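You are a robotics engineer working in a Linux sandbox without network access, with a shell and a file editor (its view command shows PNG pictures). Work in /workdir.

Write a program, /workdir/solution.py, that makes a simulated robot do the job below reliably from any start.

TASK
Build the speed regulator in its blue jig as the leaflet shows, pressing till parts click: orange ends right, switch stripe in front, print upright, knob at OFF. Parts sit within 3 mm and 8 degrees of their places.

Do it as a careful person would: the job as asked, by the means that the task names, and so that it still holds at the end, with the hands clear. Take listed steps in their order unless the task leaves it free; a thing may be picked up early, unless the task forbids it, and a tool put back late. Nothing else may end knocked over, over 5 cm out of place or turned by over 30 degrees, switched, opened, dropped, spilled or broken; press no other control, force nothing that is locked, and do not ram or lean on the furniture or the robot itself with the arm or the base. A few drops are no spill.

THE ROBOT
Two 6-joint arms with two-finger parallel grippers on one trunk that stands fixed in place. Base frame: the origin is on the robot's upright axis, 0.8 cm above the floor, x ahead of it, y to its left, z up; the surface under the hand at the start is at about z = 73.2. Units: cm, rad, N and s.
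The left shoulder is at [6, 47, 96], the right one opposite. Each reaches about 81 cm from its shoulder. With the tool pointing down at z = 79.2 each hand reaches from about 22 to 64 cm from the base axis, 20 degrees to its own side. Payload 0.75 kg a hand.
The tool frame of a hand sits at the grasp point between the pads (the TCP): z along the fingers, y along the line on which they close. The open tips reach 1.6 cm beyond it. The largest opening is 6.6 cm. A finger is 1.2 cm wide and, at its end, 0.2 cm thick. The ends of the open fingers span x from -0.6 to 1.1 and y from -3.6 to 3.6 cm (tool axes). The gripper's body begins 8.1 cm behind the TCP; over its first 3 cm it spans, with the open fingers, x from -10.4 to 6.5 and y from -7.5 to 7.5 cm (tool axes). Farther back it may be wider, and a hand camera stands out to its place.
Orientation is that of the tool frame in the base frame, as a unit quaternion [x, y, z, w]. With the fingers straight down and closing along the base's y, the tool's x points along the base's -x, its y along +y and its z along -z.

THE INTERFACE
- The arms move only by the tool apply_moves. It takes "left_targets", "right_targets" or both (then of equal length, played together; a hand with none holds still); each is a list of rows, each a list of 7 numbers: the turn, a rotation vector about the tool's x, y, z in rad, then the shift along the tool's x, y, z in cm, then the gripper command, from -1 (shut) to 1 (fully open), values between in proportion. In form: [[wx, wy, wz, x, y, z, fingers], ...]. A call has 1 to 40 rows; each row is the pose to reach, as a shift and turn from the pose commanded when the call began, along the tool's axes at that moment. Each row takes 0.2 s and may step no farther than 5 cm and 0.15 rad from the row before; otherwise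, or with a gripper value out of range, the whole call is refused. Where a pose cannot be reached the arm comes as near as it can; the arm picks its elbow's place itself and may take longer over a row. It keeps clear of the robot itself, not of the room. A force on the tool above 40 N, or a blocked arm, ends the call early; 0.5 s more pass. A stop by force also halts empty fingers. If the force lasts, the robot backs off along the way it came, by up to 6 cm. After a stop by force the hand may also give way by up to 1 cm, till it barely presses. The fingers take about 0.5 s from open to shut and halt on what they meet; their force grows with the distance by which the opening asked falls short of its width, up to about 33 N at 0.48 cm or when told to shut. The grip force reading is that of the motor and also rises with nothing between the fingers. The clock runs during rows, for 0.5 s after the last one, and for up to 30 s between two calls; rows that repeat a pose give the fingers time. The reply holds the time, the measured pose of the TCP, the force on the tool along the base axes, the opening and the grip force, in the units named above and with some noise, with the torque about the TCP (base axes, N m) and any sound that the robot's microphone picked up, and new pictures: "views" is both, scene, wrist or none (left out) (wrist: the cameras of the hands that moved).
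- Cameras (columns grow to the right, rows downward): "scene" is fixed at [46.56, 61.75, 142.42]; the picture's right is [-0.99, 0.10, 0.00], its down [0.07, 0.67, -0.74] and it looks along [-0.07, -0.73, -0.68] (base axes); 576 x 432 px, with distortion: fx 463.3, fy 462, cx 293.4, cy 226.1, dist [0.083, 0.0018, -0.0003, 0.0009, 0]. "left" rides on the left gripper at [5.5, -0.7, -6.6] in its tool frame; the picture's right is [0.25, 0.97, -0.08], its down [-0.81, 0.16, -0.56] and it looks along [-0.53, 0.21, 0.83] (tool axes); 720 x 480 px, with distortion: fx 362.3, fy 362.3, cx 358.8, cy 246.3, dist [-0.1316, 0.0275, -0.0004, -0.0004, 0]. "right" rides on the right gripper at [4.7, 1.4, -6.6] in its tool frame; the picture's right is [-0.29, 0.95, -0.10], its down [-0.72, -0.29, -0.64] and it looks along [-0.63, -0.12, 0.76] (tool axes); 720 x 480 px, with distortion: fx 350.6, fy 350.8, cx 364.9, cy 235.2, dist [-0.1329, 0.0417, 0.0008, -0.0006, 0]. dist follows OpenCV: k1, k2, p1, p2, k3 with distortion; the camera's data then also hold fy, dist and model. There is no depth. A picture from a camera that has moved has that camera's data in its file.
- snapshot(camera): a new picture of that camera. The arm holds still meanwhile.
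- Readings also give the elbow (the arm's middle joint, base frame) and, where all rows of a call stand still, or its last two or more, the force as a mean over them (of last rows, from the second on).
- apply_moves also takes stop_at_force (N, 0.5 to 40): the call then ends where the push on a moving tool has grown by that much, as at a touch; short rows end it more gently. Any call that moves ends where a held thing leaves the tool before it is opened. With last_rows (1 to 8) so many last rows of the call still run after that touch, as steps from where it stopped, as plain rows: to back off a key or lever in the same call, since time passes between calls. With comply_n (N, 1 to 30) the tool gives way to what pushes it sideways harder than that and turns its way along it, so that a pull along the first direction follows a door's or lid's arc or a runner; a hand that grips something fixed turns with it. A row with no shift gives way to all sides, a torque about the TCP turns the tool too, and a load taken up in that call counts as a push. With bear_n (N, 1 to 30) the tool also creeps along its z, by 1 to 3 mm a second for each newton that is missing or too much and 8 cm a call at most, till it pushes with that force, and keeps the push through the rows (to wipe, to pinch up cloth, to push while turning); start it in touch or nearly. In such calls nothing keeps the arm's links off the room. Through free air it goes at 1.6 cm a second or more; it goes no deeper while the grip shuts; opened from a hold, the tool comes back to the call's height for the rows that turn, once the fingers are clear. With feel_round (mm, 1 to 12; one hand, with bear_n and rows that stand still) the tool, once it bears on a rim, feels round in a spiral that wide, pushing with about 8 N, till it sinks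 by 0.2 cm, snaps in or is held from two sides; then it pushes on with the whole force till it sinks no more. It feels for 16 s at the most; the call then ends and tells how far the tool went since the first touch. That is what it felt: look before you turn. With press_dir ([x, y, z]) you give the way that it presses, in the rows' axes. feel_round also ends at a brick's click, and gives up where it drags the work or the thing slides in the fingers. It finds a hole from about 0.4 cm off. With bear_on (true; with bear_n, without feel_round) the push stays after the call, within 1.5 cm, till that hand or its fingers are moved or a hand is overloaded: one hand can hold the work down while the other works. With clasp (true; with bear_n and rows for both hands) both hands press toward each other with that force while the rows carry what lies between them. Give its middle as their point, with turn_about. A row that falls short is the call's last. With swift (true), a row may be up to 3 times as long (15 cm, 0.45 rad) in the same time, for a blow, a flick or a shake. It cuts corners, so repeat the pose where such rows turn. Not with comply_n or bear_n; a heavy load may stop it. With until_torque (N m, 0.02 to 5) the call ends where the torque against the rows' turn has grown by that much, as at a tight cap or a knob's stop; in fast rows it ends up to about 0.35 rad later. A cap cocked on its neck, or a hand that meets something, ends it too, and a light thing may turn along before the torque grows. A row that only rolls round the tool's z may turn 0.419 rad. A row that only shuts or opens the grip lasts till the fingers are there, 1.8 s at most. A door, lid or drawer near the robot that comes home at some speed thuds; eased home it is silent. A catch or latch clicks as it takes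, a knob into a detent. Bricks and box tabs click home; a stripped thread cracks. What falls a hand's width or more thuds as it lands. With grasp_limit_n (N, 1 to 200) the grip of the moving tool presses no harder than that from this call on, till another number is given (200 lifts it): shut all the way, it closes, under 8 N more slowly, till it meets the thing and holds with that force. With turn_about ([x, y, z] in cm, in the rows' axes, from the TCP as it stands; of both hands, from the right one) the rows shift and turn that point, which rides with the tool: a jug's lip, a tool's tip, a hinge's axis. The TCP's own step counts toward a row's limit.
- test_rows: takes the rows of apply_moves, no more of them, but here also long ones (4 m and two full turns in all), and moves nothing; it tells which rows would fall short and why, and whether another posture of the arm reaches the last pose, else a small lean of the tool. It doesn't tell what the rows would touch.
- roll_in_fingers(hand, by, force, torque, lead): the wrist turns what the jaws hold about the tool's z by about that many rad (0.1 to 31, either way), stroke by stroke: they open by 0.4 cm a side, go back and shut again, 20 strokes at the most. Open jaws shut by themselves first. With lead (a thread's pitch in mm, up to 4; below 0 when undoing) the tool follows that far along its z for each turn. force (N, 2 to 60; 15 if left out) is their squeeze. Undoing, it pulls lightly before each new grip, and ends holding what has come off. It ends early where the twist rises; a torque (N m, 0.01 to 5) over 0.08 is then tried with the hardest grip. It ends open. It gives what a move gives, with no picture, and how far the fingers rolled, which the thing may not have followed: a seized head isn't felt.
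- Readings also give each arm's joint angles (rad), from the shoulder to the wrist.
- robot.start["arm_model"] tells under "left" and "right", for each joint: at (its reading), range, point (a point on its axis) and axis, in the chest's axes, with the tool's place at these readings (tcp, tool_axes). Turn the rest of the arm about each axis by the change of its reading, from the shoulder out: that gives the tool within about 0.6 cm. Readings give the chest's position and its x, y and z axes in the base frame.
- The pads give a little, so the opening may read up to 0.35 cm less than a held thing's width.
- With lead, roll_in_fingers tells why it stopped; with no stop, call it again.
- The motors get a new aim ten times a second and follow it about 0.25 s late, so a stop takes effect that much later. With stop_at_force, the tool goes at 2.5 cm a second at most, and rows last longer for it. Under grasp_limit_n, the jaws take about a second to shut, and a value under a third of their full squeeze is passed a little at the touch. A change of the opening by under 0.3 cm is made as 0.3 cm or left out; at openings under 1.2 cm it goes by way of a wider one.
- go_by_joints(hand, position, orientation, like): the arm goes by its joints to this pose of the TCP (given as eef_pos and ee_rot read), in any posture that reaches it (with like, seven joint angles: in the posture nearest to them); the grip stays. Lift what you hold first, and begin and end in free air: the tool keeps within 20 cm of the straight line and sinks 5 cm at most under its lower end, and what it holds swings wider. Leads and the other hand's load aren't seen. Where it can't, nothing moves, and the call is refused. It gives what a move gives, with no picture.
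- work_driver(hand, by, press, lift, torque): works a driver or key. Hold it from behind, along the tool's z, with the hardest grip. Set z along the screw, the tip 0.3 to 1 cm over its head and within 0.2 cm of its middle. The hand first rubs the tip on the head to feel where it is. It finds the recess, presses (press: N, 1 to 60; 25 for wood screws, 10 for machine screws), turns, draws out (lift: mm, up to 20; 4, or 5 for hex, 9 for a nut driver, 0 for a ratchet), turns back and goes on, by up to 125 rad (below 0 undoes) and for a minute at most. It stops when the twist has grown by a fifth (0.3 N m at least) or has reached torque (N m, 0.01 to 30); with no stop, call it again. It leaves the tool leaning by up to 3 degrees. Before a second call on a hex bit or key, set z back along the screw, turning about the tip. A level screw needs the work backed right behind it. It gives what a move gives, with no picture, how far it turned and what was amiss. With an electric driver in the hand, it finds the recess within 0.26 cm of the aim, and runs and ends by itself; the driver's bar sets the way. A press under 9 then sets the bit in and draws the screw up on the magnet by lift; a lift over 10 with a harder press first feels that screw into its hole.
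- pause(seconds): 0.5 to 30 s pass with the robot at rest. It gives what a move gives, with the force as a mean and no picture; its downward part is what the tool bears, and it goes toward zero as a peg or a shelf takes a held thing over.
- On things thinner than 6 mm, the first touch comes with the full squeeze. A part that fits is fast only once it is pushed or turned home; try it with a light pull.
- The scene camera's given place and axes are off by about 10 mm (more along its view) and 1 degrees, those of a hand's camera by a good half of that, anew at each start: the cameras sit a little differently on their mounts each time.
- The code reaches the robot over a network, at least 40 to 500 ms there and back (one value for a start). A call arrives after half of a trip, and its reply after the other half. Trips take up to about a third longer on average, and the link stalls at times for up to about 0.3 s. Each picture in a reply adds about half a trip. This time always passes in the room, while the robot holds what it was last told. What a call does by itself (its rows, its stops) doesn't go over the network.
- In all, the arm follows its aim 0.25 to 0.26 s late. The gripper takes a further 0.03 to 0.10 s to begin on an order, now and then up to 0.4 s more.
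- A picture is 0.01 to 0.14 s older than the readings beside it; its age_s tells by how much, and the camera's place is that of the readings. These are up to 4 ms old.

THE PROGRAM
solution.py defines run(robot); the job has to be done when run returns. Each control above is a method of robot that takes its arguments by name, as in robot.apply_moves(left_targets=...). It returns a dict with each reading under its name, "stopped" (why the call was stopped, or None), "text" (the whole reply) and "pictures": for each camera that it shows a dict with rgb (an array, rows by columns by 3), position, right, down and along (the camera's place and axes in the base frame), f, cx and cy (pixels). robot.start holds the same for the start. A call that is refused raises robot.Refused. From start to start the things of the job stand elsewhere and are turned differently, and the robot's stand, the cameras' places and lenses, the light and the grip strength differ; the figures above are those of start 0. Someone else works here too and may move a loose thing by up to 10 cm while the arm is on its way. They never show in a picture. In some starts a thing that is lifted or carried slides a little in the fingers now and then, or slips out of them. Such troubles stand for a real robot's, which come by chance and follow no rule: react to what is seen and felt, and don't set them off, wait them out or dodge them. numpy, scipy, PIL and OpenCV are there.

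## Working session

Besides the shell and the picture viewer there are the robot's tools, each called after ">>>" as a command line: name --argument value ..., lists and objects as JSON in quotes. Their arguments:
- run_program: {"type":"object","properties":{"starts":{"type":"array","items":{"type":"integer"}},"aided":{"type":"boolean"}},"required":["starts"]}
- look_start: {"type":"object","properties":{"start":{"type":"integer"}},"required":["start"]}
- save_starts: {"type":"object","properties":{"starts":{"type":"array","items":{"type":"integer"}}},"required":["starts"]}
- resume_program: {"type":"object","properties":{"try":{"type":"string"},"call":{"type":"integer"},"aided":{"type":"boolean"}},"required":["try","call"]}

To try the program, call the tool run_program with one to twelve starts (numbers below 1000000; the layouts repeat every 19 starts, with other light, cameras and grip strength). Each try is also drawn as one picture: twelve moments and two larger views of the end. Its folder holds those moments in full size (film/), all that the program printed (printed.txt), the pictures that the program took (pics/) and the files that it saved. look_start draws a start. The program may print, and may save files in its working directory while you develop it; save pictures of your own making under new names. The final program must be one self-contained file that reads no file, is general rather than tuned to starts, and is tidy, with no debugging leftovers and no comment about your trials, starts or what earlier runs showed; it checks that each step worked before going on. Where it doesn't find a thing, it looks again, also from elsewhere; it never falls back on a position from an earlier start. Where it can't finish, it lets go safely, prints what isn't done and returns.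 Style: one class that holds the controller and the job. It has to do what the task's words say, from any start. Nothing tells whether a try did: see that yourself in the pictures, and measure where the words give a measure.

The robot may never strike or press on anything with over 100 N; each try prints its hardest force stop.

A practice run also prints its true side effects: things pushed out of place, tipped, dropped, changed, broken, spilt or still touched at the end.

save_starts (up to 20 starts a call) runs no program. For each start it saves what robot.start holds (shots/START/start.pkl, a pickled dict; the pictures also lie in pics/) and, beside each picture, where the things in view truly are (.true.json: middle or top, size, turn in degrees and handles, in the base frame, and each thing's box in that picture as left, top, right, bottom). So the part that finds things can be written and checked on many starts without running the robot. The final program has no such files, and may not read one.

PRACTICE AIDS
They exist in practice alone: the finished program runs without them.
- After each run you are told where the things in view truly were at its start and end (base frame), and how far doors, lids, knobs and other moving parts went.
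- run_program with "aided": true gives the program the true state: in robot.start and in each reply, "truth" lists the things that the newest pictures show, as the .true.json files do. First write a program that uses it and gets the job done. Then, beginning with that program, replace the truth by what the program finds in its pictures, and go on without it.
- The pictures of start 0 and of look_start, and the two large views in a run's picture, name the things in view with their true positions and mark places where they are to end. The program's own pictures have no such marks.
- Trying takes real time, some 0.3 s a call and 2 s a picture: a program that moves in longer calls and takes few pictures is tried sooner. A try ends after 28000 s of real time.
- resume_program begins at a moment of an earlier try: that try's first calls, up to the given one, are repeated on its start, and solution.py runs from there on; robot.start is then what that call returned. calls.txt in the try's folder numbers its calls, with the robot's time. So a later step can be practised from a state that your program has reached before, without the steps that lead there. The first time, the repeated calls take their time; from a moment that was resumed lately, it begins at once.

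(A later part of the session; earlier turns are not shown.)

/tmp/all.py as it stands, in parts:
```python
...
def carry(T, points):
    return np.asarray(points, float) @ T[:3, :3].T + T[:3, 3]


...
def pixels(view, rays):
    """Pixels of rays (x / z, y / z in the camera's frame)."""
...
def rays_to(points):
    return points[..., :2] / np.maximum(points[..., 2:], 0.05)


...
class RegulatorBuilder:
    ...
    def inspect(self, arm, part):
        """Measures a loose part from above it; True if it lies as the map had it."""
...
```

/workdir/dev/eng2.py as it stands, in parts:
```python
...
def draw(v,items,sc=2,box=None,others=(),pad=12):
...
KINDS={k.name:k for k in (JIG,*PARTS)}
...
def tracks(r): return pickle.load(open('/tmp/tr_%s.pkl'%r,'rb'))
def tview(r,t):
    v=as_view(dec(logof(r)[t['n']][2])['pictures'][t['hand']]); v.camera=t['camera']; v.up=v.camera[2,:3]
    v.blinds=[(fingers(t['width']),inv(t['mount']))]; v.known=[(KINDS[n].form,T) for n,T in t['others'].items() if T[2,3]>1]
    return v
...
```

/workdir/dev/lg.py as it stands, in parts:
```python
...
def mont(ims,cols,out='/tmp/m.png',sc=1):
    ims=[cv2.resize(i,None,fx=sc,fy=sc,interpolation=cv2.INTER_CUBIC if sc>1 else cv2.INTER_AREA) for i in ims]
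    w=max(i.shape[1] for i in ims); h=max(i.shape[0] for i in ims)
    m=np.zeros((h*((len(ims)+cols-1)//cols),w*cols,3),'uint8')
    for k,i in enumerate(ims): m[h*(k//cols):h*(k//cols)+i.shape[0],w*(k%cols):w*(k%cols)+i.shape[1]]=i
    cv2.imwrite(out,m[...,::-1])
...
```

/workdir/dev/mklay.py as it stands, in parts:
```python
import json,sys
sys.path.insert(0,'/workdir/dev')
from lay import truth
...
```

```bash
cd /workdir && cat src/r_job.py src/z_run.py; cat dev/rec.py dev/dbg.py dev/eng2.py dev/rep.py dev/ed.py
```

```text
    # ------------------------------------------------------------ the job

    def inspect(self, arm, part):
        """Measures a loose part from above it; True if it lies as the map had it."""
        before = self.where(part)
        view, found = self.look(arm, part)
        if not found:
            self.lose(part)
            self.find(part, [view])
            return False
        self.read_markings(view, part, part.fit.T)
        self.ground(part)
        change = to_six(inv(before) @ self.where(part))
        return norm(change[:3]) < 0.15 and norm(change[3:]) < 1

    def take(self, part, plan):
        """Picks a part up; False if it is not where it was or does not come along."""
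        arm, hold = plan.arm, plan.hold

        def above(rise):
            return slide(z=rise) @ levelled(self.where(part)) @ hold.before

        if not (self.travel(arm, above(3) @ slide(z=-5), OPEN) and self.inspect(arm, part)):
            return False
        self.follow(arm, self.line(arm, arm.q, above(2.3), 1.0), hold.width + TAKING_GAP + 1)
        if not self.inspect(arm, part):
            return False
        self.descend(arm, above(0.4), TIP, 0.08, hold.width + TAKING_GAP)
        self.nudge(arm, (0, 0, carry(above(0), TIP)[2] - carry(self.tool(arm), TIP)[2]))
        miss = to_six(inv(above(0) @ PAD) @ self.tool(arm) @ PAD) * (0, 1, 0, 1, 0, 1)
        self.grip(arm, 0)
        if not -0.45 < arm.width - hold.width < 0.2:
            self.grip(arm, hold.width + TAKING_GAP)
            return False
        part.in_hand = PAD @ inv(hold.T @ PAD @ to_pose(miss))
        part.frame, part.state, part.holder, arm.held = None, "held", arm, part
        self.follow(arm, self.line(arm, arm.q, slide(z=1.5) @ self.tool(arm), 0.5))
        return self.holding(arm, hold)

    def holding(self, arm, hold):
        """Whether the part is still between the fingers; if not, it counts as lost."""
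        if arm.held and arm.width < hold.width - 0.45:
            self.lose(arm.held)
            arm.held = None
        return bool(arm.held)

    def bring(self, part, plan, target, entry, tolerance):
        """Brings the held part to just above where it meets its target (a function that gives the pose)."""
        arm = plan.arm

        def above(rise):
            return slide(z=entry + rise) @ target() @ inv(part.in_hand)

        self.travel(arm, above(1.8))
        for attempt in range(5):
            if not self.holding(arm, plan.hold):
                return False
            self.look(arm, part)
            miss = to_six(inv(target()) @ self.where(part))
            if attempt and norm(miss[3:5]) < tolerance * (1 + attempt / 3) and norm(miss[:3]) < 0.04:
                break
            self.descend(arm, above(0.3), part.in_hand[:3, 3], tolerance)
        return self.holding(arm, plan.hold)

    def let_go(self, arm, opening):
        """Opens the fingers and draws them up off the part, which is then taken to lie where it was held."""
        part, W = arm.held, self.where(arm.held)
        self.relax(arm)
        self.grip(arm, opening)
        arm.held = None
        part.frame, part.state = self.frame(None, W, (0.04,) * 3 + (0.12,) * 3), "loose"
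        self.follow(arm, self.line(arm, arm.q, slide(z=part.height + 0.5) @ self.tool(arm), 0.7))

    def put_down(self, part, plan):
        arm = plan.arm
        if self.bring(part, plan, lambda: plan.stop, 0.1, 0.4):
            self.nudge(arm, (0, 0, self.level() - self.where(part)[2, 3] - 0.15))
            self.let_go(arm, plan.hold.width + TAKING_GAP)

    def fit(self, part, plan):
        arm, base = plan.arm, self.things[part.base]
        if not self.bring(part, plan, lambda: self.where(base) @ plan.seat, part.entry, 0.05):
            return
        clicks = self.clicks
        self.nudge(arm, (0, 0, -self.off_seat(part)[5] - 0.2))
        part.clicked = self.clicks > clicks or self.press(arm, PAD[:3, 3], 30)
        self.let_go(arm, plan.hold.width + LEAVING_GAP)
        self.check(arm, part)

    def check(self, arm, part):
        self.follow(arm, self.line(arm, arm.q, self.tool(arm) @ slide(z=-3)), OPEN)
        self.look(arm, part)

    def press_home(self, part):
        """Presses a part that sits in its place with the fingertips till it clicks."""
        push = self.pushes(part)[0]
        arm, base = push.arm, self.things[part.base]

        def above(rise):
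            return slide(z=rise) @ self.where(base) @ part.seat @ push.hold.T

        self.travel(arm, above(part.height - part.push + 2), OPEN)
        self.look(arm, part)
        self.grip(arm, part.straddle)
        self.descend(arm, above(0.6), push.hold.point, 0.08)
        clicks = self.clicks
        self.nudge(arm, (0, 0, -0.7))
        part.clicked = self.clicks > clicks or self.press(arm, push.hold.point, 45)
        self.relax(arm)
        self.follow(arm, self.line(arm, arm.q, above(part.height - part.push + 1), 0.7))
        self.check(arm, part)

    def assemble(self, part):
        for _ in range(8):
            if part.state == "lost":
                self.hunt(part)
            off = self.off_seat(part)
            if norm(off[3:]) < 0.5:
                if not part.clicked:
                    self.press_home(part)
                part.state = "fitted"
                return self.settle()
            plan = self.plan(part)
            if self.take(part, plan):
                (self.fit if plan.stop is None else self.put_down)(part, plan)
        raise RuntimeError(f"the {part.name} does not go into its place")

    def build(self):
        if self.jig.state == "lost":
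            self.survey()
        for part in self.things.values():
            if part.state != "fitted":
                self.assemble(part)
        for arm in self.arms:
            self.park(arm)


def run(robot):
    RegulatorBuilder(robot).build()
# ---- dev: record replies
import pickle as _pk, time as _tm, traceback as _tb
np.set_printoptions(precision=3, suppress=True, linewidth=170)
class Recorder:
    def __init__(s, robot):
        s.r=robot; s.start=robot.start; s.Refused=robot.Refused; s.f=open('log.pkl','wb'); s.n=0; s.keep('start',{},robot.start); s.truth={}
    def keep(s,name,kw,rep):
        r=dict(rep); r['pictures']={h:dict(c,rgb=cv2.imencode('.png',c['rgb'])[1]) for h,c in rep.get('pictures',{}).items()}
        _pk.dump((name,kw,r),s.f); s.f.flush(); s.last=rep
    def __getattr__(s,name):
        def call(**kw):
            rep=getattr(s.r,name)(**kw); s.n+=1; s.keep(name,kw,rep)
            for t in rep.get('truth') or []: s.truth[t['name']]=t
            return rep
        return call
# ---- dev: tracing
import sys as _sys
def _f(v,n=2): return '['+' '.join(('%.*f'%(n,x)).replace('0.','.') if abs(x)<1 and n else '%.*f'%(n,x) for x in np.ravel(v))+']'
def _six(T): s=to_six(T) if np.ndim(T)==2 else T; return _f(np.degrees(s[:3]),1)+_f(s[3:])
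class Traced(RegulatorBuilder):
    out=None; cur=None; hook=None; keeping=True; ramp=None
    def say(s,*a):
        if s.out is None: s.out=open('trace.txt','w')
        print(s.robot.n,*a,file=s.out,flush=True)
    def rel(s,arm):
        p=arm.held or s.cur
        if p and s.things[p.base].frame:
            if arm.held: o=s.off_seat(p); return _six(o) if norm(o[3:5])<3 else 'z %.2f'%(s.where(p)[2,3]-s.level())
            t=carry(inv(s.where(s.things[p.base])@p.seat)@s.tool(arm),TIP)
            if norm(t[:2])<6: return 'tip'+_f(t)
        return 'tipz %.2f'%(carry(s.tool(arm),TIP)[2]-s.level())
    def send(s,arm,aims,opening=None):
        ok=super().send(arm,aims,opening); rep=s.robot.last
        extra={k:v for k,v in rep.items() if not k.startswith(('left','right','chest','time_s','stopped','text','truth','pictures','stops so far'))}
        if extra or rep['stopped']: s.say('   !!',rep['stopped'],extra,'w',arm.width)
        who=_sys._getframe(1).f_code.co_name
        if who=='press': s.ramp.append('%.0f/%.2f'%(norm(arm.force),carry(s.tool(arm),TIP)[2]-s.z0))
        elif who not in('follow','relax'): s.say('   ',who,s.rel(arm),'F',_f(arm.force,0),'w',arm.width)
        return ok
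    def press(s,arm,*a):
        s.ramp=[]; s.z0=carry(s.tool(arm),TIP)[2]; r=super().press(arm,*a); s.say('  press',r,' '.join(s.ramp).replace('0.','.'),s.rel(arm),_f(arm.force,0)); return r
    def track(s,view,thing):
        thing.fit=None; T0=s.seen_from(view.shot,thing.frame)[0]; r=super().track(view,thing); f=thing.fit
        if f and s.cur: s.say('  track' if thing is s.cur or not r or norm(to_six(inv(T0)@f.T)[3:5])>.12 else '  .track',thing.name[:6],r,'%.2f %.2f %.2f'%(f.score,f.agreement,f.shown),_six(inv(T0)@f.T))
        if s.hook: s.hook(view,thing,T0,r)
        return r
    def track_load(s,view):
        arm=view.shot.arm; p=arm.held; H=p.in_hand; r=super().track_load(view); T0=inv(arm.mount)@H
        s.say('  load',r,'%.2f'%p.fit.score,_six(inv(T0)@p.fit.T),'->',_six(inv(H)@p.in_hand))
        if s.hook: s.hook(view,p,T0,r)
        return r
    def read_markings(s,view,thing,T):
        fr=thing.frame; thing.margin=None; r=super().read_markings(view,thing,T)
        if thing.margin is not None and (thing.margin<.5 or fr is not thing.frame): s.say('  marks',thing.name,'%.2f'%thing.margin,'turned' if fr is not thing.frame else '')
        return r
    def find(s,thing,views,*a,**k):
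        r=super().find(thing,views,*a,**k); s.say(' find' if s.cur or not r else ' .find',thing.name,r,(_six(slide(z=-s.level())@s.where(thing)),sum(x.frame is thing.frame for x in s.sightings)) if r else ''); return r
    def survey(s):
        super().survey(); s.say('survey level %.2f'%s.level(),'jig',_six(s.where(s.jig)),'leaflet',_f(s.leaflet))
    def keep(s):
        if s.keeping: _pk.dump({k:v for k,v in vars(s).items() if k not in('robot','out')},open('state_%d.pkl'%s.robot.n,'wb'))
    def plan(s,part,*a):
        s.keep(); s.cur=part; p=super().plan(part,*a); W=s.where(part); a=p.hold.T
        s.say('PLAN',part.name,_six(slide(z=-s.level())@W),p.arm.name,'cost %.1f w %.1f lean %.0f'%(p.cost,p.hold.width,np.degrees(np.arcsin((W@a)[2,0]))),'seat' if p.stop is None else 'stop '+_six(p.stop)); return p
    def press_home(s,part):
        s.keep(); s.cur=part; p=s.pushes(part)[0]; s.say('PUSH',part.name,p.arm.name,'lean %.0f'%np.degrees(np.arcsin(p.hold.T[2,0]))); return super().press_home(part)
    def check(s,arm,part):
        r=super().check(arm,part); s.say(' CHECK',part.name,r,part.clicked,_six(s.off_seat(part)) if part.state!='lost' else 'lost'); return r
    def descend(s,arm,goal,point,*a,**k):
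        n=s.robot.n; r=super().descend(arm,goal,point,*a,**k); s.say('  descend x%d'%(s.robot.n-n),_f(carry(s.tool(arm),point)-carry(goal,point))); return r
RESUME=None
def run(robot):
    t=_tm.time(); R=Recorder(robot)
    if RESUME:
        b=Traced.__new__(Traced); vars(b).update(_pk.load(open(RESUME[0]+'/state_%d.pkl'%RESUME[1],'rb'))); b.robot=R; R.n=RESUME[1]; R.start=_pk.load(open(RESUME[0]+'/log.pkl','rb'))[2]
        R.start['pictures']={h:dict(c,rgb=cv2.imdecode(c['rgb'],1)) for h,c in R.start['pictures'].items()}
        for k in PARTS: vars(b.things[k.name]).update(vars(k))
    else: b=Traced(R)
    try: b.build()
    finally: print('real %.0f cpu %.0f clicks %d'%(_tm.time()-t,_tm.process_time(),b.clicks))
import sys,pickle,json,time,glob,os
for f in sorted(glob.glob('/workdir/src/*.py')): pass
exec(compile(''.join(open(f).read() for f in sorted(glob.glob('/workdir/src/*.py'))),'/tmp/all.py','exec'))
open('/tmp/all.py','w').write(''.join(open(f).read() for f in sorted(glob.glob('/workdir/src/*.py'))))
from lg import mont
cv2.setNumThreads(1)
np.set_printoptions(precision=3,suppress=True,linewidth=170)
def rundir(r): return sorted(glob.glob('/workdir/runs/'+(r if '_' in r else '*_start'+r)))[-1]
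def load(r):
    L=[]
    with open(rundir(r)+'/log.pkl','rb') as f:
        while True:
            try: L.append(pickle.load(f))
            except EOFError: return L
def dec(rep):
    r=dict(rep); r['pictures']={h:dict(c,rgb=cv2.imdecode(c['rgb'],1)) for h,c in rep['pictures'].items()}; return r
class End(BaseException): pass
class Replay:
    class Refused(Exception): pass
    def __init__(s,r,upto=None):
        s.L=load(r)[:upto]; s.n=0; s.start=s.last=dec(s.L[0][2]); s.truth={t['name']:t for t in s.start.get('truth') or []}
    def __getattr__(s,name):
        def call(**kw):
            s.n+=1
            if s.n>=len(s.L): raise End('log over')
            if s.L[s.n][0]!=name or set(kw)!=set(s.L[s.n][1]): raise End('diverged at %d: %s vs %s'%(s.n,name,s.L[s.n][0]))
            s.last=rep=dec(s.L[s.n][2])
            for t in rep.get('truth') or []: s.truth[t['name']]=t
            return rep
        return call
def draw(v,items,sc=2,box=None,others=(),pad=12):
    pts=[]
    for k,(form,T) in enumerate(items):
        l=outline(v,form,T,list(others)+[i for j,i in enumerate(items) if j!=k],spacing=3,most=3000); pts.append(pixels(v,rays_to(carry(T,l.points))))
    P=np.vstack(pts)
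    if box is None:
        lo=np.maximum(P.min(0)-pad,0).astype(int); hi=np.minimum(P.max(0)+pad,v.size).astype(int)
    else: lo,hi=np.array(box[:2]),np.array(box[2:])
    if sc>20: sc=sc/max(hi-lo)
    im=cv2.resize(np.float32(v.rgb[lo[1]:hi[1],lo[0]:hi[0]]),None,fx=sc,fy=sc,interpolation=cv2.INTER_CUBIC)
    im=np.ascontiguousarray((255*(im.clip(0,255)/255)**.75).astype('uint8'))
    for k,P in enumerate(pts):
        for p in P: cv2.circle(im,tuple(int(x) for x in ((p-lo+.5)*sc-.5)*16),14,[(255,0,255),(255,255,0),(0,255,255),(255,0,0)][k%4],-1,cv2.LINE_AA,4)
    return im
KINDS={k.name:k for k in (JIG,*PARTS)}
_L={}
def logof(r):
    if r not in _L: _L.clear(); _L[r]=load(r)
    return _L[r]
def tracks(r): return pickle.load(open('/tmp/tr_%s.pkl'%r,'rb'))
def tview(r,t):
    v=as_view(dec(logof(r)[t['n']][2])['pictures'][t['hand']]); v.camera=t['camera']; v.up=v.camera[2,:3]
    v.blinds=[(fingers(t['width']),inv(t['mount']))]; v.known=[(KINDS[n].form,T) for n,T in t['others'].items() if T[2,3]>1]
    return v
def bundle(make,par,free,obs,iters=6,sig=0.3,reaches=(3,2),verbose=True):
    """obs: list of Record(view,T,prior,anchor,others,arg). Fits shape parameters."""
    p0=dict(par)
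    for it in range(iters):
        H=np.eye(len(free))/sig**2; g=H@np.array([par[k]-p0[k] for k in free]); cache={}
        for o in obs:
            key=getattr(o,'arg',None)
            if key not in cache:
                mk=(lambda p:make(Record(**p))) if key is None else (lambda p:make(Record(**p),key))
                cache[key]=(mk(par),[mk({**par,k:par[k]+1e-4}) for k in free])
            form,dforms=cache[key]
            f=refine(o.view,form,o.T,o.prior,o.others,reaches,o.anchor); o.T=f.T; o.fit=f
            if f.score<0.35: continue
            l=f.line; err,J=edge_errors(o.view,l,f.T,f.targets); w=f.weights
            def pts(s): E=s.edges[l.edge]; return s.corners[E[:,1]]*(1-l.back[:,None])+s.corners[E[:,0]]*l.back[:,None]+s.rounding[l.edge,None]*l.bend
            b0=pts(form); K=np.array([((pts(s)-b0)/1e-4*J[:,3:]).sum(1) for s in dforms]).T
            A=np.linalg.inv(J.T@(w[:,None]*J)+o.prior); Bm=K.T@(w[:,None]*J)
            H+=K.T@(w[:,None]*K)-Bm@A@Bm.T; g+=K.T@(w*err)-Bm@A@(J.T@(w*err)+o.prior@to_six(inv(o.anchor)@f.T))
        d=-np.linalg.solve(H,g)
        for k,x in zip(free,d): par[k]=float(par[k]+x)
    sd=np.sqrt(np.diag(np.linalg.inv(H)))
    if verbose:
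        print(' '.join('%s=%.3f(%.3f)'%(k,par[k],s) for k,s in zip(free,sd))); print('scores',np.round([o.fit.score for o in obs],2))
    return par
"""Replays a run with the code that made it; keeps every track call in /tmp/tr_RUN.pkl"""
import sys,os,pickle
from eng2 import Replay,End,rundir
r=sys.argv[1]; ns={}
os.chdir('/tmp')
src=open(rundir(r)+'/solution.py').read()
exec(compile(src,rundir(r)+'/solution.py','exec'),ns)
R=Replay(r); b=ns['Traced'](R); out=[]; b.keeping=False
pic=b.picture
def picture(arm):
    v=pic(arm); v.n=R.n; return v
b.picture=picture
def hook(view,thing,T0,res):
    f=getattr(thing,'fit',None)
    if f: out.append(dict(n=view.n,hand=view.shot.arm.name,name=thing.name,state=thing.state,T0=T0,T=f.T,res=res,score=f.score,mount=view.shot.arm.mount,width=view.shot.arm.width,camera=view.camera,level=b.level(),
        others={t.name:ns['inv'](view.camera)@b.where(t) for t in b.things.values() if t.state!='lost' and t is not thing}))
b.hook=hook
try: b.build()
except (End,Exception) as e: print(repr(e))
pickle.dump(out,open('/tmp/tr_%s.pkl'%r,'wb')); print(len(out))
def sub(p,*pairs):
    p='/workdir/'+(p if '/' in p else 'src/'+p)+'.py'; s=open(p).read()
    for a,b in zip(pairs[::2],pairs[1::2]):
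        assert s.count(a)==1,(p,a,s.count(a)); s=s.replace(a,b)
    open(p,'w').write(s)
def redef(p,name,new):
    """replaces the function or method of that name"""
    import re
    p='/workdir/'+(p if '/' in p else 'src/'+p)+'.py'; s=open(p).read()
    m=re.search(r'^( *)def %s\(.*\n(?:\n*\1 .*\n)*'%name,s,re.M); assert m,name
    end=m.end()
    if not new: end+=len(re.match(r'\n*',s[end:]).group())
    open(p,'w').write(s[:m.start()]+new.lstrip('\n')+s[end:])
```

```bash
cd /workdir && ls runs | tail -8; ls runs/018_start24 | head -30; grep -v '\.track\|\.find' runs/018_start24/trace.txt | cut -c1-170 | head -230
```

```text
015_start96
015_start97
015_start98
015_start99
016_start103
017_start24
018_start24
018_start27
calls.txt
film
film.png
log.pkl
pics
printed.txt
solution.py
state_115.pkl
state_152.pkl
state_164.pkl
state_187.pkl
state_212.pkl
state_216.pkl
state_22.pkl
state_245.pkl
state_263.pkl
state_288.pkl
state_313.pkl
state_45.pkl
state_61.pkl
state_94.pkl
trace.txt
22   marks knob 0.69 turned
22   marks switch 0.91 turned
22 survey level 73.76 jig [-.0 -.0 -79.3][49.46 13.63 73.76] leaflet [65.16 20.81 -1.60]
22 PLAN backplate [.1 -.0 108.1][53.52 35.36 1.23] left cost 1.7 w 5.6 lean 4 seat
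25   track backpl True 0.81 0.90 0.78 [.2 .1 -.0][-.02 .09 .03]
27   track backpl True 0.75 0.90 0.77 [-.2 .0 -.0][.00 -.00 .01]
28   descend x1 [.02 -.02 -.13]
29     nudge tipz 1.42 F [0 0 2] w 6.59
30     grip tipz 1.41 F [0 -0 6] w 5.51
33   load True 0.67 [-.1 -.2 .1][-.02 .00 .04] -> [-.1 -.2 .1][-.01 .01 .01]
34   descend x1 [-.01 -.00 -.01]
35   load True 0.66 [-.0 .0 .0][-.01 -.00 .03] -> [-.0 .0 .0][-.00 -.00 .01]
36     nudge [.1 .1 -.0][-.01 .08 .05] F [1 -2 2] w 5.51
40   press False 17/-.01 16/-.03 23/-.05 30/-.06 [.1 -.1 .0][.01 .12 -.02] [1 -1 30]
42     grip [.1 -.2 -.1][-.01 .10 .00] F [-1 1 -0] w 6.52
45   track backpl True 0.72 0.90 0.77 [.0 .2 -.0][.03 -.09 .07]
45  CHECK backplate None False [.2 .1 -.0][.04 .05 .04]
45 PUSH backplate left lean -0
47   track backpl True 0.69 0.90 0.86 [-.1 .1 .1][-.01 -.00 .01]
48     grip tip[.14 .01 3.66] F [2 -1 1] w 0.0
51   descend x3 [-.07 .01 -.17]
52     nudge tip[-.00 .06 .68] F [0 -0 9] w 0.0
57    !! stopped in row 3 (left hand): the force on the tool passed its limit at 45 N (the readings are from after the stop); the commanded pose is now the measured one {
57   press False 19/-.01 24/-.02 31/-.02 32/-.02 4/.01 tip[-.03 .11 .69] [-0 -1 3]
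61   track backpl True 0.72 0.90 0.88 [.2 .1 .1][-.04 .00 -.02]
61  CHECK backplate None False [.3 .2 .0][.03 .05 .05]
61 PLAN board [-.1 .0 101.9][44.87 37.89 .00] left cost 1.8 w 2.2 lean 4 seat
63   track board True 0.79 0.77 1.00 [.0 .0 .2][-.05 .06 .03]
65   track board True 0.77 0.81 1.00 [.1 -.1 .2][-.02 -.02 -.00]
66   descend x1 [-.01 -.06 -.13]
67     nudge tipz 0.71 F [1 0 2] w 3.6
68     grip tipz 0.70 F [1 -0 2] w 2.09
71   load True 0.69 [-.2 -.0 .2][.02 -.01 .02] -> [-.2 -.0 .2][.00 -.01 .00]
75   descend x4 [-.07 .02 .05]
76   load True 0.72 [-.0 -.1 .0][.02 .00 .02] -> [-.0 -.0 .0][.00 .00 .00]
83   descend x7 [.06 .02 .07]
84   load True 0.71 [.1 .0 -.0][.01 .00 .01] -> [.1 .0 -.0][.00 .00 .00]
85     nudge [.1 .1 -.2][.04 .07 -.03] F [2 -1 8] w 2.09
89   press False 16/-.02 18/-.02 23/-.03 30/-.04 [.1 -.1 -.2][.05 .11 -.08] [3 -3 30]
91     grip [.1 -.0 -.2][.04 .09 -.05] F [-2 3 -0] w 3.1
94   track board True 0.74 0.52 0.98 [-.4 .2 -.1][-.03 -.05 .08]
94  CHECK board None False [-.3 .1 -.3][.01 .04 -.02]
94 PUSH board left lean -0
96   track board True 0.75 0.63 0.96 [.2 -.3 -.0][.00 .03 .03]
97     grip tip[-.05 .11 3.89] F [6 -3 -2] w 0.0
101   descend x4 [-.02 .01 -.17]
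102     nudge tip[.01 -.01 .15] F [-1 -0 3] w 0.0
111    !! stopped in row 3 (left hand): the force on the tool passed its limit at 44 N (the readings are from after the stop); the commanded pose is now the measured one 
111   press False 16/-.02 22/-.02 29/-.02 29/-.02 32/-.02 34/-.03 37/-.03 39/-.03 17/-.04 tip[-.04 .10 .11] [-3 2 17]
115   track board True 0.74 0.61 0.97 [.2 -.0 .2][-.00 -.00 .01]
115  CHECK board None False [-.2 -.0 -.3][.00 .05 -.02]
115 PLAN yellow capacitor [-.0 -.0 80.3][37.82 7.20 -.00] left cost 1.6 w 2.0 lean 4 seat
117   track yellow True 0.89 0.89 1.00 [-.1 .2 -.3][-.01 .01 -.04]
119   track yellow True 0.83 0.89 1.00 [-.6 .4 .2][-.00 -.01 -.02]
123   descend x4 [-.02 .09 -.16]
124     nudge tipz 0.57 F [-2 2 1] w 3.38
125     grip tipz 0.56 F [-1 0 7] w 1.87
128   load True 0.55 [.0 5.5 -.2][.36 -.02 -.26] -> [-.0 5.3 -.2][.38 -.01 -.20]
134   descend x6 [.00 .03 .07]
135   load True 0.36 [.2 15.8 .1][.16 -.02 -.03] -> [.1 15.4 .0][.16 -.01 -.03]
137   descend x2 [-.00 -.02 -.12]
138   load True 0.47 [-1.1 -14.8 .6][-.65 .04 .07] -> [-.6 -13.9 .7][-.61 .04 .23]
140   descend x2 [-.01 .00 -.03]
141   load True 0.66 [-.0 -5.8 -.5][.03 .02 -.10] -> [-.0 -1.3 -.0][.03 .03 -.01]
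142     nudge [-.1 -1.0 .0][.01 -.06 .25] F [-1 -0 7] w 1.87
147   press False 13/-.13 20/-.13 22/-.13 26/-.14 32/-.21 [-.3 -.8 .5][-.03 -.08 .04] [-6 3 31]
149     grip [-.4 -.9 .6][-.05 -.03 .10] F [-1 0 -0] w 2.88
152   track board True 0.74 0.47 0.92 [-.0 .1 -.1][.05 -.11 -.00]
152   track yellow True 0.66 0.71 1.00 [-1.8 -.6 -.2][.16 .31 .62]
152  CHECK yellow capacitor None False [-1.8 -1.1 .4][.05 .16 .09]
152 PUSH yellow capacitor left lean -0
154   track yellow True 0.57 0.63 0.98 [-4.2 .3 .2][.03 -.03 .22]
155     grip tip[.07 .17 3.62] F [5 -3 -1] w 0.0
158   descend x3 [-.09 .02 -.04]
159     nudge tip[-.05 -.12 1.45] F [-5 2 5] w 0.0
160    !! None {'heard': 'snap'} w 0.0
160   press True 17/.03 tip[.02 -.04 1.47] [-3 2 17]
164   track yellow True 0.65 0.64 1.00 [.6 -.9 .0][-.03 -.01 .22]
164  CHECK yellow capacitor None True [-3.5 -1.1 .4][.08 .10 .22]
164 PLAN red capacitor [-.0 -.0 101.9][57.52 -12.03 .00] right cost 4.3 w 0.9 lean 8 stop [.0 .0 -60.0][28.10 -2.50 73.54]
167   track jig True 0.86 0.74 0.34 [.4 -.1 -.3][.08 .14 -.02]
167   track red ca True 0.75 0.83 1.00 [-.3 .2 -.1][.07 .00 -.13]
169   track red ca True 0.78 0.82 1.00 [-.5 .3 .1][.06 .08 -.19]
176   descend x7 [.08 -.05 .18]
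177     nudge tipz 0.74 F [-4 -2 2] w 2.3
178     grip tipz 0.67 F [-7 -6 2] w 0.79
181   load True 0.58 [-2.2 .0 .6][.02 -.03 -.10] -> [-.6 -.1 .1][.00 -.05 -.01]
182   descend x1 [-.01 -.03 .05]
183   load True 0.56 [-1.7 .3 .8][.01 .02 -.09] -> [-.4 .0 .1][.00 -.01 -.00]
184     nudge z -0.01 F [-2 -2 7] w 0.79
186     grip z 0.01 F [-1 -2 -1] w 2.27
187 PLAN red capacitor [-.9 .4 -60.4][28.03 -2.61 -.01] left cost 1.6 w 2.0 lean -0 seat
190   track jig None 0.60 0.65 0.09 [.5 -.0 -.2][.00 .02 .06]
190   track red ca True 0.96 0.88 1.00 [1.0 .4 .0][.09 .06 -.18]
192   track red ca True 0.86 0.88 1.00 [.5 -.2 .5][.03 .01 -.08]
193   descend x1 [.05 .04 -.02]
194     nudge tipz 0.62 F [1 -1 1] w 3.38
195     grip tipz 0.61 F [-0 -1 6] w 1.87
198   load True 0.40 [-.3 3.8 -.3][.00 .02 -.17] -> [-.0 .8 -.1][-.06 -.00 -.02]
202   descend x4 [.02 .05 .01]
203   load True 0.56 [-.0 .1 -.4][.07 .02 -.15] -> [.0 .0 -.1][-.01 .00 -.01]
204     nudge [-.0 .1 -.3][-.08 .07 .09] F [-3 2 6] w 1.87
207    !! None {'heard': 'snap'} w 1.87
207   press True 19/-.03 19/-.03 21/-.12 [-.0 -.1 -.1][-.08 .10 -.03] [-2 1 21]
209     grip [-.0 -.1 -.1][-.05 .09 -.02] F [2 -0 -1] w 2.88
212   track red ca True 0.71 0.69 0.94 [3.1 .1 1.1][.04 .01 .01]
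212  CHECK red capacitor None True [1.1 .2 .3][-.01 .06 -.01]
212 PLAN blue capacitor [-.0 .0 97.0][35.31 -4.24 .00] left cost 1.6 w 2.0 lean -4 seat
214   track blue c True 0.92 0.80 1.00 [-.1 -.0 -.0][-.00 -.01 -.09]
216   track blue c False 0.00 -13.28 1.00 [.0 .0 -.0][.00 -.00 -.00]
216  find blue capacitor True ('[-.0 .0 101.6][29.59 -7.47 -.00]', 1)
216 PLAN blue capacitor [-.0 .0 101.6][29.59 -7.47 -.00] left cost 1.6 w 2.0 lean -4 seat
218   track blue c True 0.92 0.82 1.00 [.0 .1 -.3][-.05 .06 -.09]
220   track blue c True 0.80 0.80 1.00 [-.7 .1 .9][-.03 -.02 -.06]
222   descend x2 [-.06 -.04 -.17]
223     nudge tipz 0.78 F [0 -1 1] w 3.38
224     grip tipz 0.76 F [-0 0 6] w 1.87
227   load True 0.60 [-.2 -13.4 .8][.15 -.03 -.21] -> [-.3 -13.2 .6][.24 -.02 -.11]
231   descend x4 [-.01 -.00 -.12]
232   load True 0.42 [.0 10.1 -.6][-.38 -.03 -.08] -> [-.1 9.9 -.4][-.33 -.02 .00]
235   descend x3 [.01 .03 .09]
236   load True 0.46 [-.3 .1 .6][-.04 -.02 -.10] -> [-.1 -.0 .1][.02 -.00 -.01]
237     nudge [-.1 -.1 .2][.02 -.06 -.06] F [-0 1 5] w 1.87
240    !! None {'heard': 'snap'} w 1.87
240   press True 11/-.05 18/-.08 19/-.19 [-.0 .3 .5][-.02 -.09 -.25] [3 -2 19]
242     grip [-.1 .5 .8][-.13 -.07 -.21] F [-3 2 -1] w 2.88
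245   track blue c True 0.69 0.73 0.95 [-.8 -.8 .2][.08 .02 .24]
245  CHECK blue capacitor None True [-.4 -.2 .4][-.06 -.06 -.22]
245 PLAN switch [-.0 -.0 -69.9][48.06 -17.82 -.00] right cost 4.0 w 2.0 lean 4 stop [.0 .0 -60.0][28.41 .00 73.51]
248   track switch True 0.62 0.56 1.00 [.5 -.1 -.2][.02 .03 .01]
250   track switch True 0.53 0.60 1.00 [.3 -.1 -.2][-.05 -.03 .04]
252   descend x2 [-.07 -.03 .02]
253     nudge tipz 0.51 F [-0 -1 1] w 3.38
254     grip tipz 0.48 F [-3 -2 3] w 1.87
257   load True 0.66 [-.2 .2 -.1][-.01 -.00 .02] -> [-.1 .1 -.0][-.00 .01 .00]
258   descend x1 [-.07 -.14 -.11]
259   load True 0.59 [-.8 .2 -.0][-.00 -.01 -.01] -> [-.3 .1 -.0][-.00 -.01 -.00]
260     nudge z 0.03 F [-1 -2 5] w 1.87
262     grip z 0.16 F [0 -1 -0] w 3.38
263 PLAN switch [-.5 .4 -59.9][28.33 -.12 .03] left cost 1.6 w 2.0 lean 4 seat
266   track backpl None 0.50 0.59 0.06 [.2 -.1 .4][.18 .04 .03]
266   track switch True 0.67 0.49 1.00 [1.0 -.4 -.0][.04 .21 .13]
268   track switch True 0.61 0.47 1.00 [.1 -.6 -.0][-.03 -.03 -.01]
269   descend x1 [.06 .03 .16]
270     nudge tipz 0.50 F [-0 1 1] w 3.38
271     grip tipz 0.46 F [-1 3 4] w 1.87
274   load True 0.49 [.3 -.7 -.3][-.03 -.01 .12] -> [.1 -.3 -.1][.01 .00 .01]
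279   descend x5 [.04 .02 -.02]
280   load True 0.55 [.3 -1.1 -.1][-.00 -.00 .07] -> [.1 -.5 -.0][.02 .00 .01]
281     nudge [.2 -.8 -.1][.01 .07 .09] F [-2 -0 5] w 1.87
283    !! None {'heard': 'snap'} w 1.87
283   press True 12/-.02 18/-.14 [.0 -.7 .1][.02 .03 -.04] [-5 4 18]
285     grip [.0 -.8 .1][.05 .00 -.03] F [4 -3 0] w 2.88
288   track switch True 0.72 0.45 0.99 [-.2 2.3 .5][-.11 -.09 .29]
288  CHECK switch None True [-.0 1.2 .6][-.04 -.01 -.01]
288 PLAN cover [.0 -.0 -75.6][53.74 -2.20 .00] left cost 6.3 w 5.6 lean -28 seat
290   track cover True 0.96 0.82 0.70 [-.0 .1 -.1][-.06 -.04 -.00]
292   track cover True 0.86 0.60 0.85 [-.1 .0 -.1][-.02 .00 .03]
296   descend x4 [.07 -.05 -.04]
297     nudge tipz 0.79 F [-6 4 2] w 6.59
298     grip tipz 0.81 F [-2 1 2] w 5.47
301   load True 0.60 [-.1 .0 .0][-.04 -.00 -.01] -> [-.0 .1 .0][-.02 -.00 -.02]
304   descend x3 [-.02 -.02 .13]
305   load True 0.60 [-.1 -.0 .0][-.02 -.00 .01] -> [-.1 -.0 .0][-.00 -.00 .00]
305   track backpl None 0.31 0.76 0.17 [-.1 .2 .1][-.02 .02 .01]
306     nudge [-.0 -.3 .1][.07 .04 .16] F [-2 2 7] w 5.47
308    !! None {'heard': 'snap'} w 5.47
308   press True 14/-.03 26/-.15 [-.0 -.3 .2][.03 .05 .00] [-2 1 26]
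310     grip [-.2 -.2 .7][-.00 .05 .03] F [-0 0 -1] w 6.48
313   track cover True 0.86 0.93 0.80 [.1 .4 .0][.00 -.02 .09]
313  CHECK cover None True [.1 .1 .2][.06 .03 .09]
313 PLAN knob [-.1 -.0 -84.9][43.95 6.41 .00] left cost 1.3 w 2.8 lean 0 seat
315   track backpl None 0.93 0.62 0.09 [-.0 -.2 -.0][.09 .10 -.01]
315   track knob True 0.81 0.79 1.00 [.4 .2 -2.3][-.00 .01 -.08]
317   track knob True 0.76 0.77 1.00 [.9 .1 -2.7][-.02 .03 -.11]
321   descend x4 [.06 -.05 .07]
322     nudge tipz 0.42 F [1 -2 1] w 4.18
323     grip tipz 0.41 F [-0 0 3] w 2.66
326   load True 0.75 [.9 .2 -1.7][-.01 .03 -.08] -> [.4 .0 -1.6][-.01 -.01 -.01]
326   track backpl None 0.44 0.02 0.02 [.0 .0 .1][-.00 .01 -.01]
328   descend x2 [.03 -.03 .00]
329   load True 0.79 [.4 .1 -.1][-.00 .04 -.08] -> [.2 .0 -.1][-.00 .00 -.00]
329   track backpl None 0.46 0.11 0.03 [.0 -.0 .0][.02 .02 .00]
330     nudge [.7 .2 .0][-.04 .12 .03] F [0 -1 4] w 2.66
332    !! None {'heard': 'snap'} w 2.66
332   press True 13/-.05 20/-.17 [.6 -.0 -.0][-.03 .11 -.14] [3 -3 19]
334     grip [.7 .1 .0][-.11 .04 -.30] F [6 -4 0] w 3.74
337   track backpl None 0.47 -0.01 0.03 [.0 .0 .1][-.02 .01 -.00]
337   track knob True 0.84 0.89 1.00 [.0 -.1 -.4][.02 .00 -.07]
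337  CHECK knob None True [.6 -.0 -.4][-.01 .10 -.16]
```

View /workdir/start0/pics/000_scene.png

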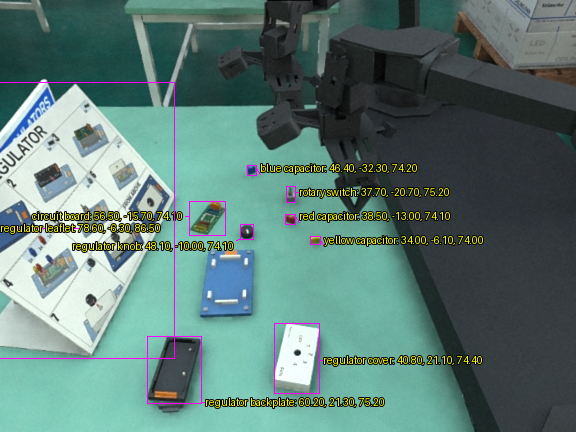

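```bash
cd /workdir/dev && export OMP_NUM_THREADS=1 OPENBLAS_NUM_THREADS=1 && ls /tmp/tr_* && cat > /tmp/a.py <<'E'
import sys; sys.path.insert(0,'/workdir/dev')
from eng2 import *
ims=[]
for r in ('018_start24','018_start27'):
    first={}; last=None
    for t in tracks(r):
        if t['state']!='held' :
            if t['state']=='loose': first.pop(t['name'],None)
            continue
        T=first.setdefault(t['name'],t['T0'])
        if 'capac' not in t['name']: continue
        v=tview(r,t); form=KINDS[t['name']].form
        P=pixels(v,rays_to(carry(T,form.corners))); c=P.mean(0).astype(int)
        im=draw(v,[(form,T)],sc=2,box=(c[0]-60,c[1]-60,c[0]+60,c[1]+60),others=v.blinds)
        cv2.putText(im,'%s %d'%(r[-2:],t['n']),(2,14),0,.5,(255,255,255)); ims.append(im)
print(len(ims)); import inspect; print(inspect.getsource(mont))
mont(ims[:30],6)
E
python3 /tmp/a.py
```

```text
/tmp/tr_017_start24.pkl
/tmp/tr_018_start24.pkl
/tmp/tr_018_start27.pkl
26
def mont(ims,cols,out='/tmp/m.png',sc=1):
    ims=[cv2.resize(i,None,fx=sc,fy=sc,interpolation=cv2.INTER_CUBIC if sc>1 else cv2.INTER_AREA) for i in ims]
    w=max(i.shape[1] for i in ims); h=max(i.shape[0] for i in ims)
    m=np.zeros((h*((len(ims)+cols-1)//cols),w*cols,3),'uint8')
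    for k,i in enumerate(ims): m[h*(k//cols):h*(k//cols)+i.shape[0],w*(k%cols):w*(k%cols)+i.shape[1]]=i
    cv2.imwrite(out,m[...,::-1])
```

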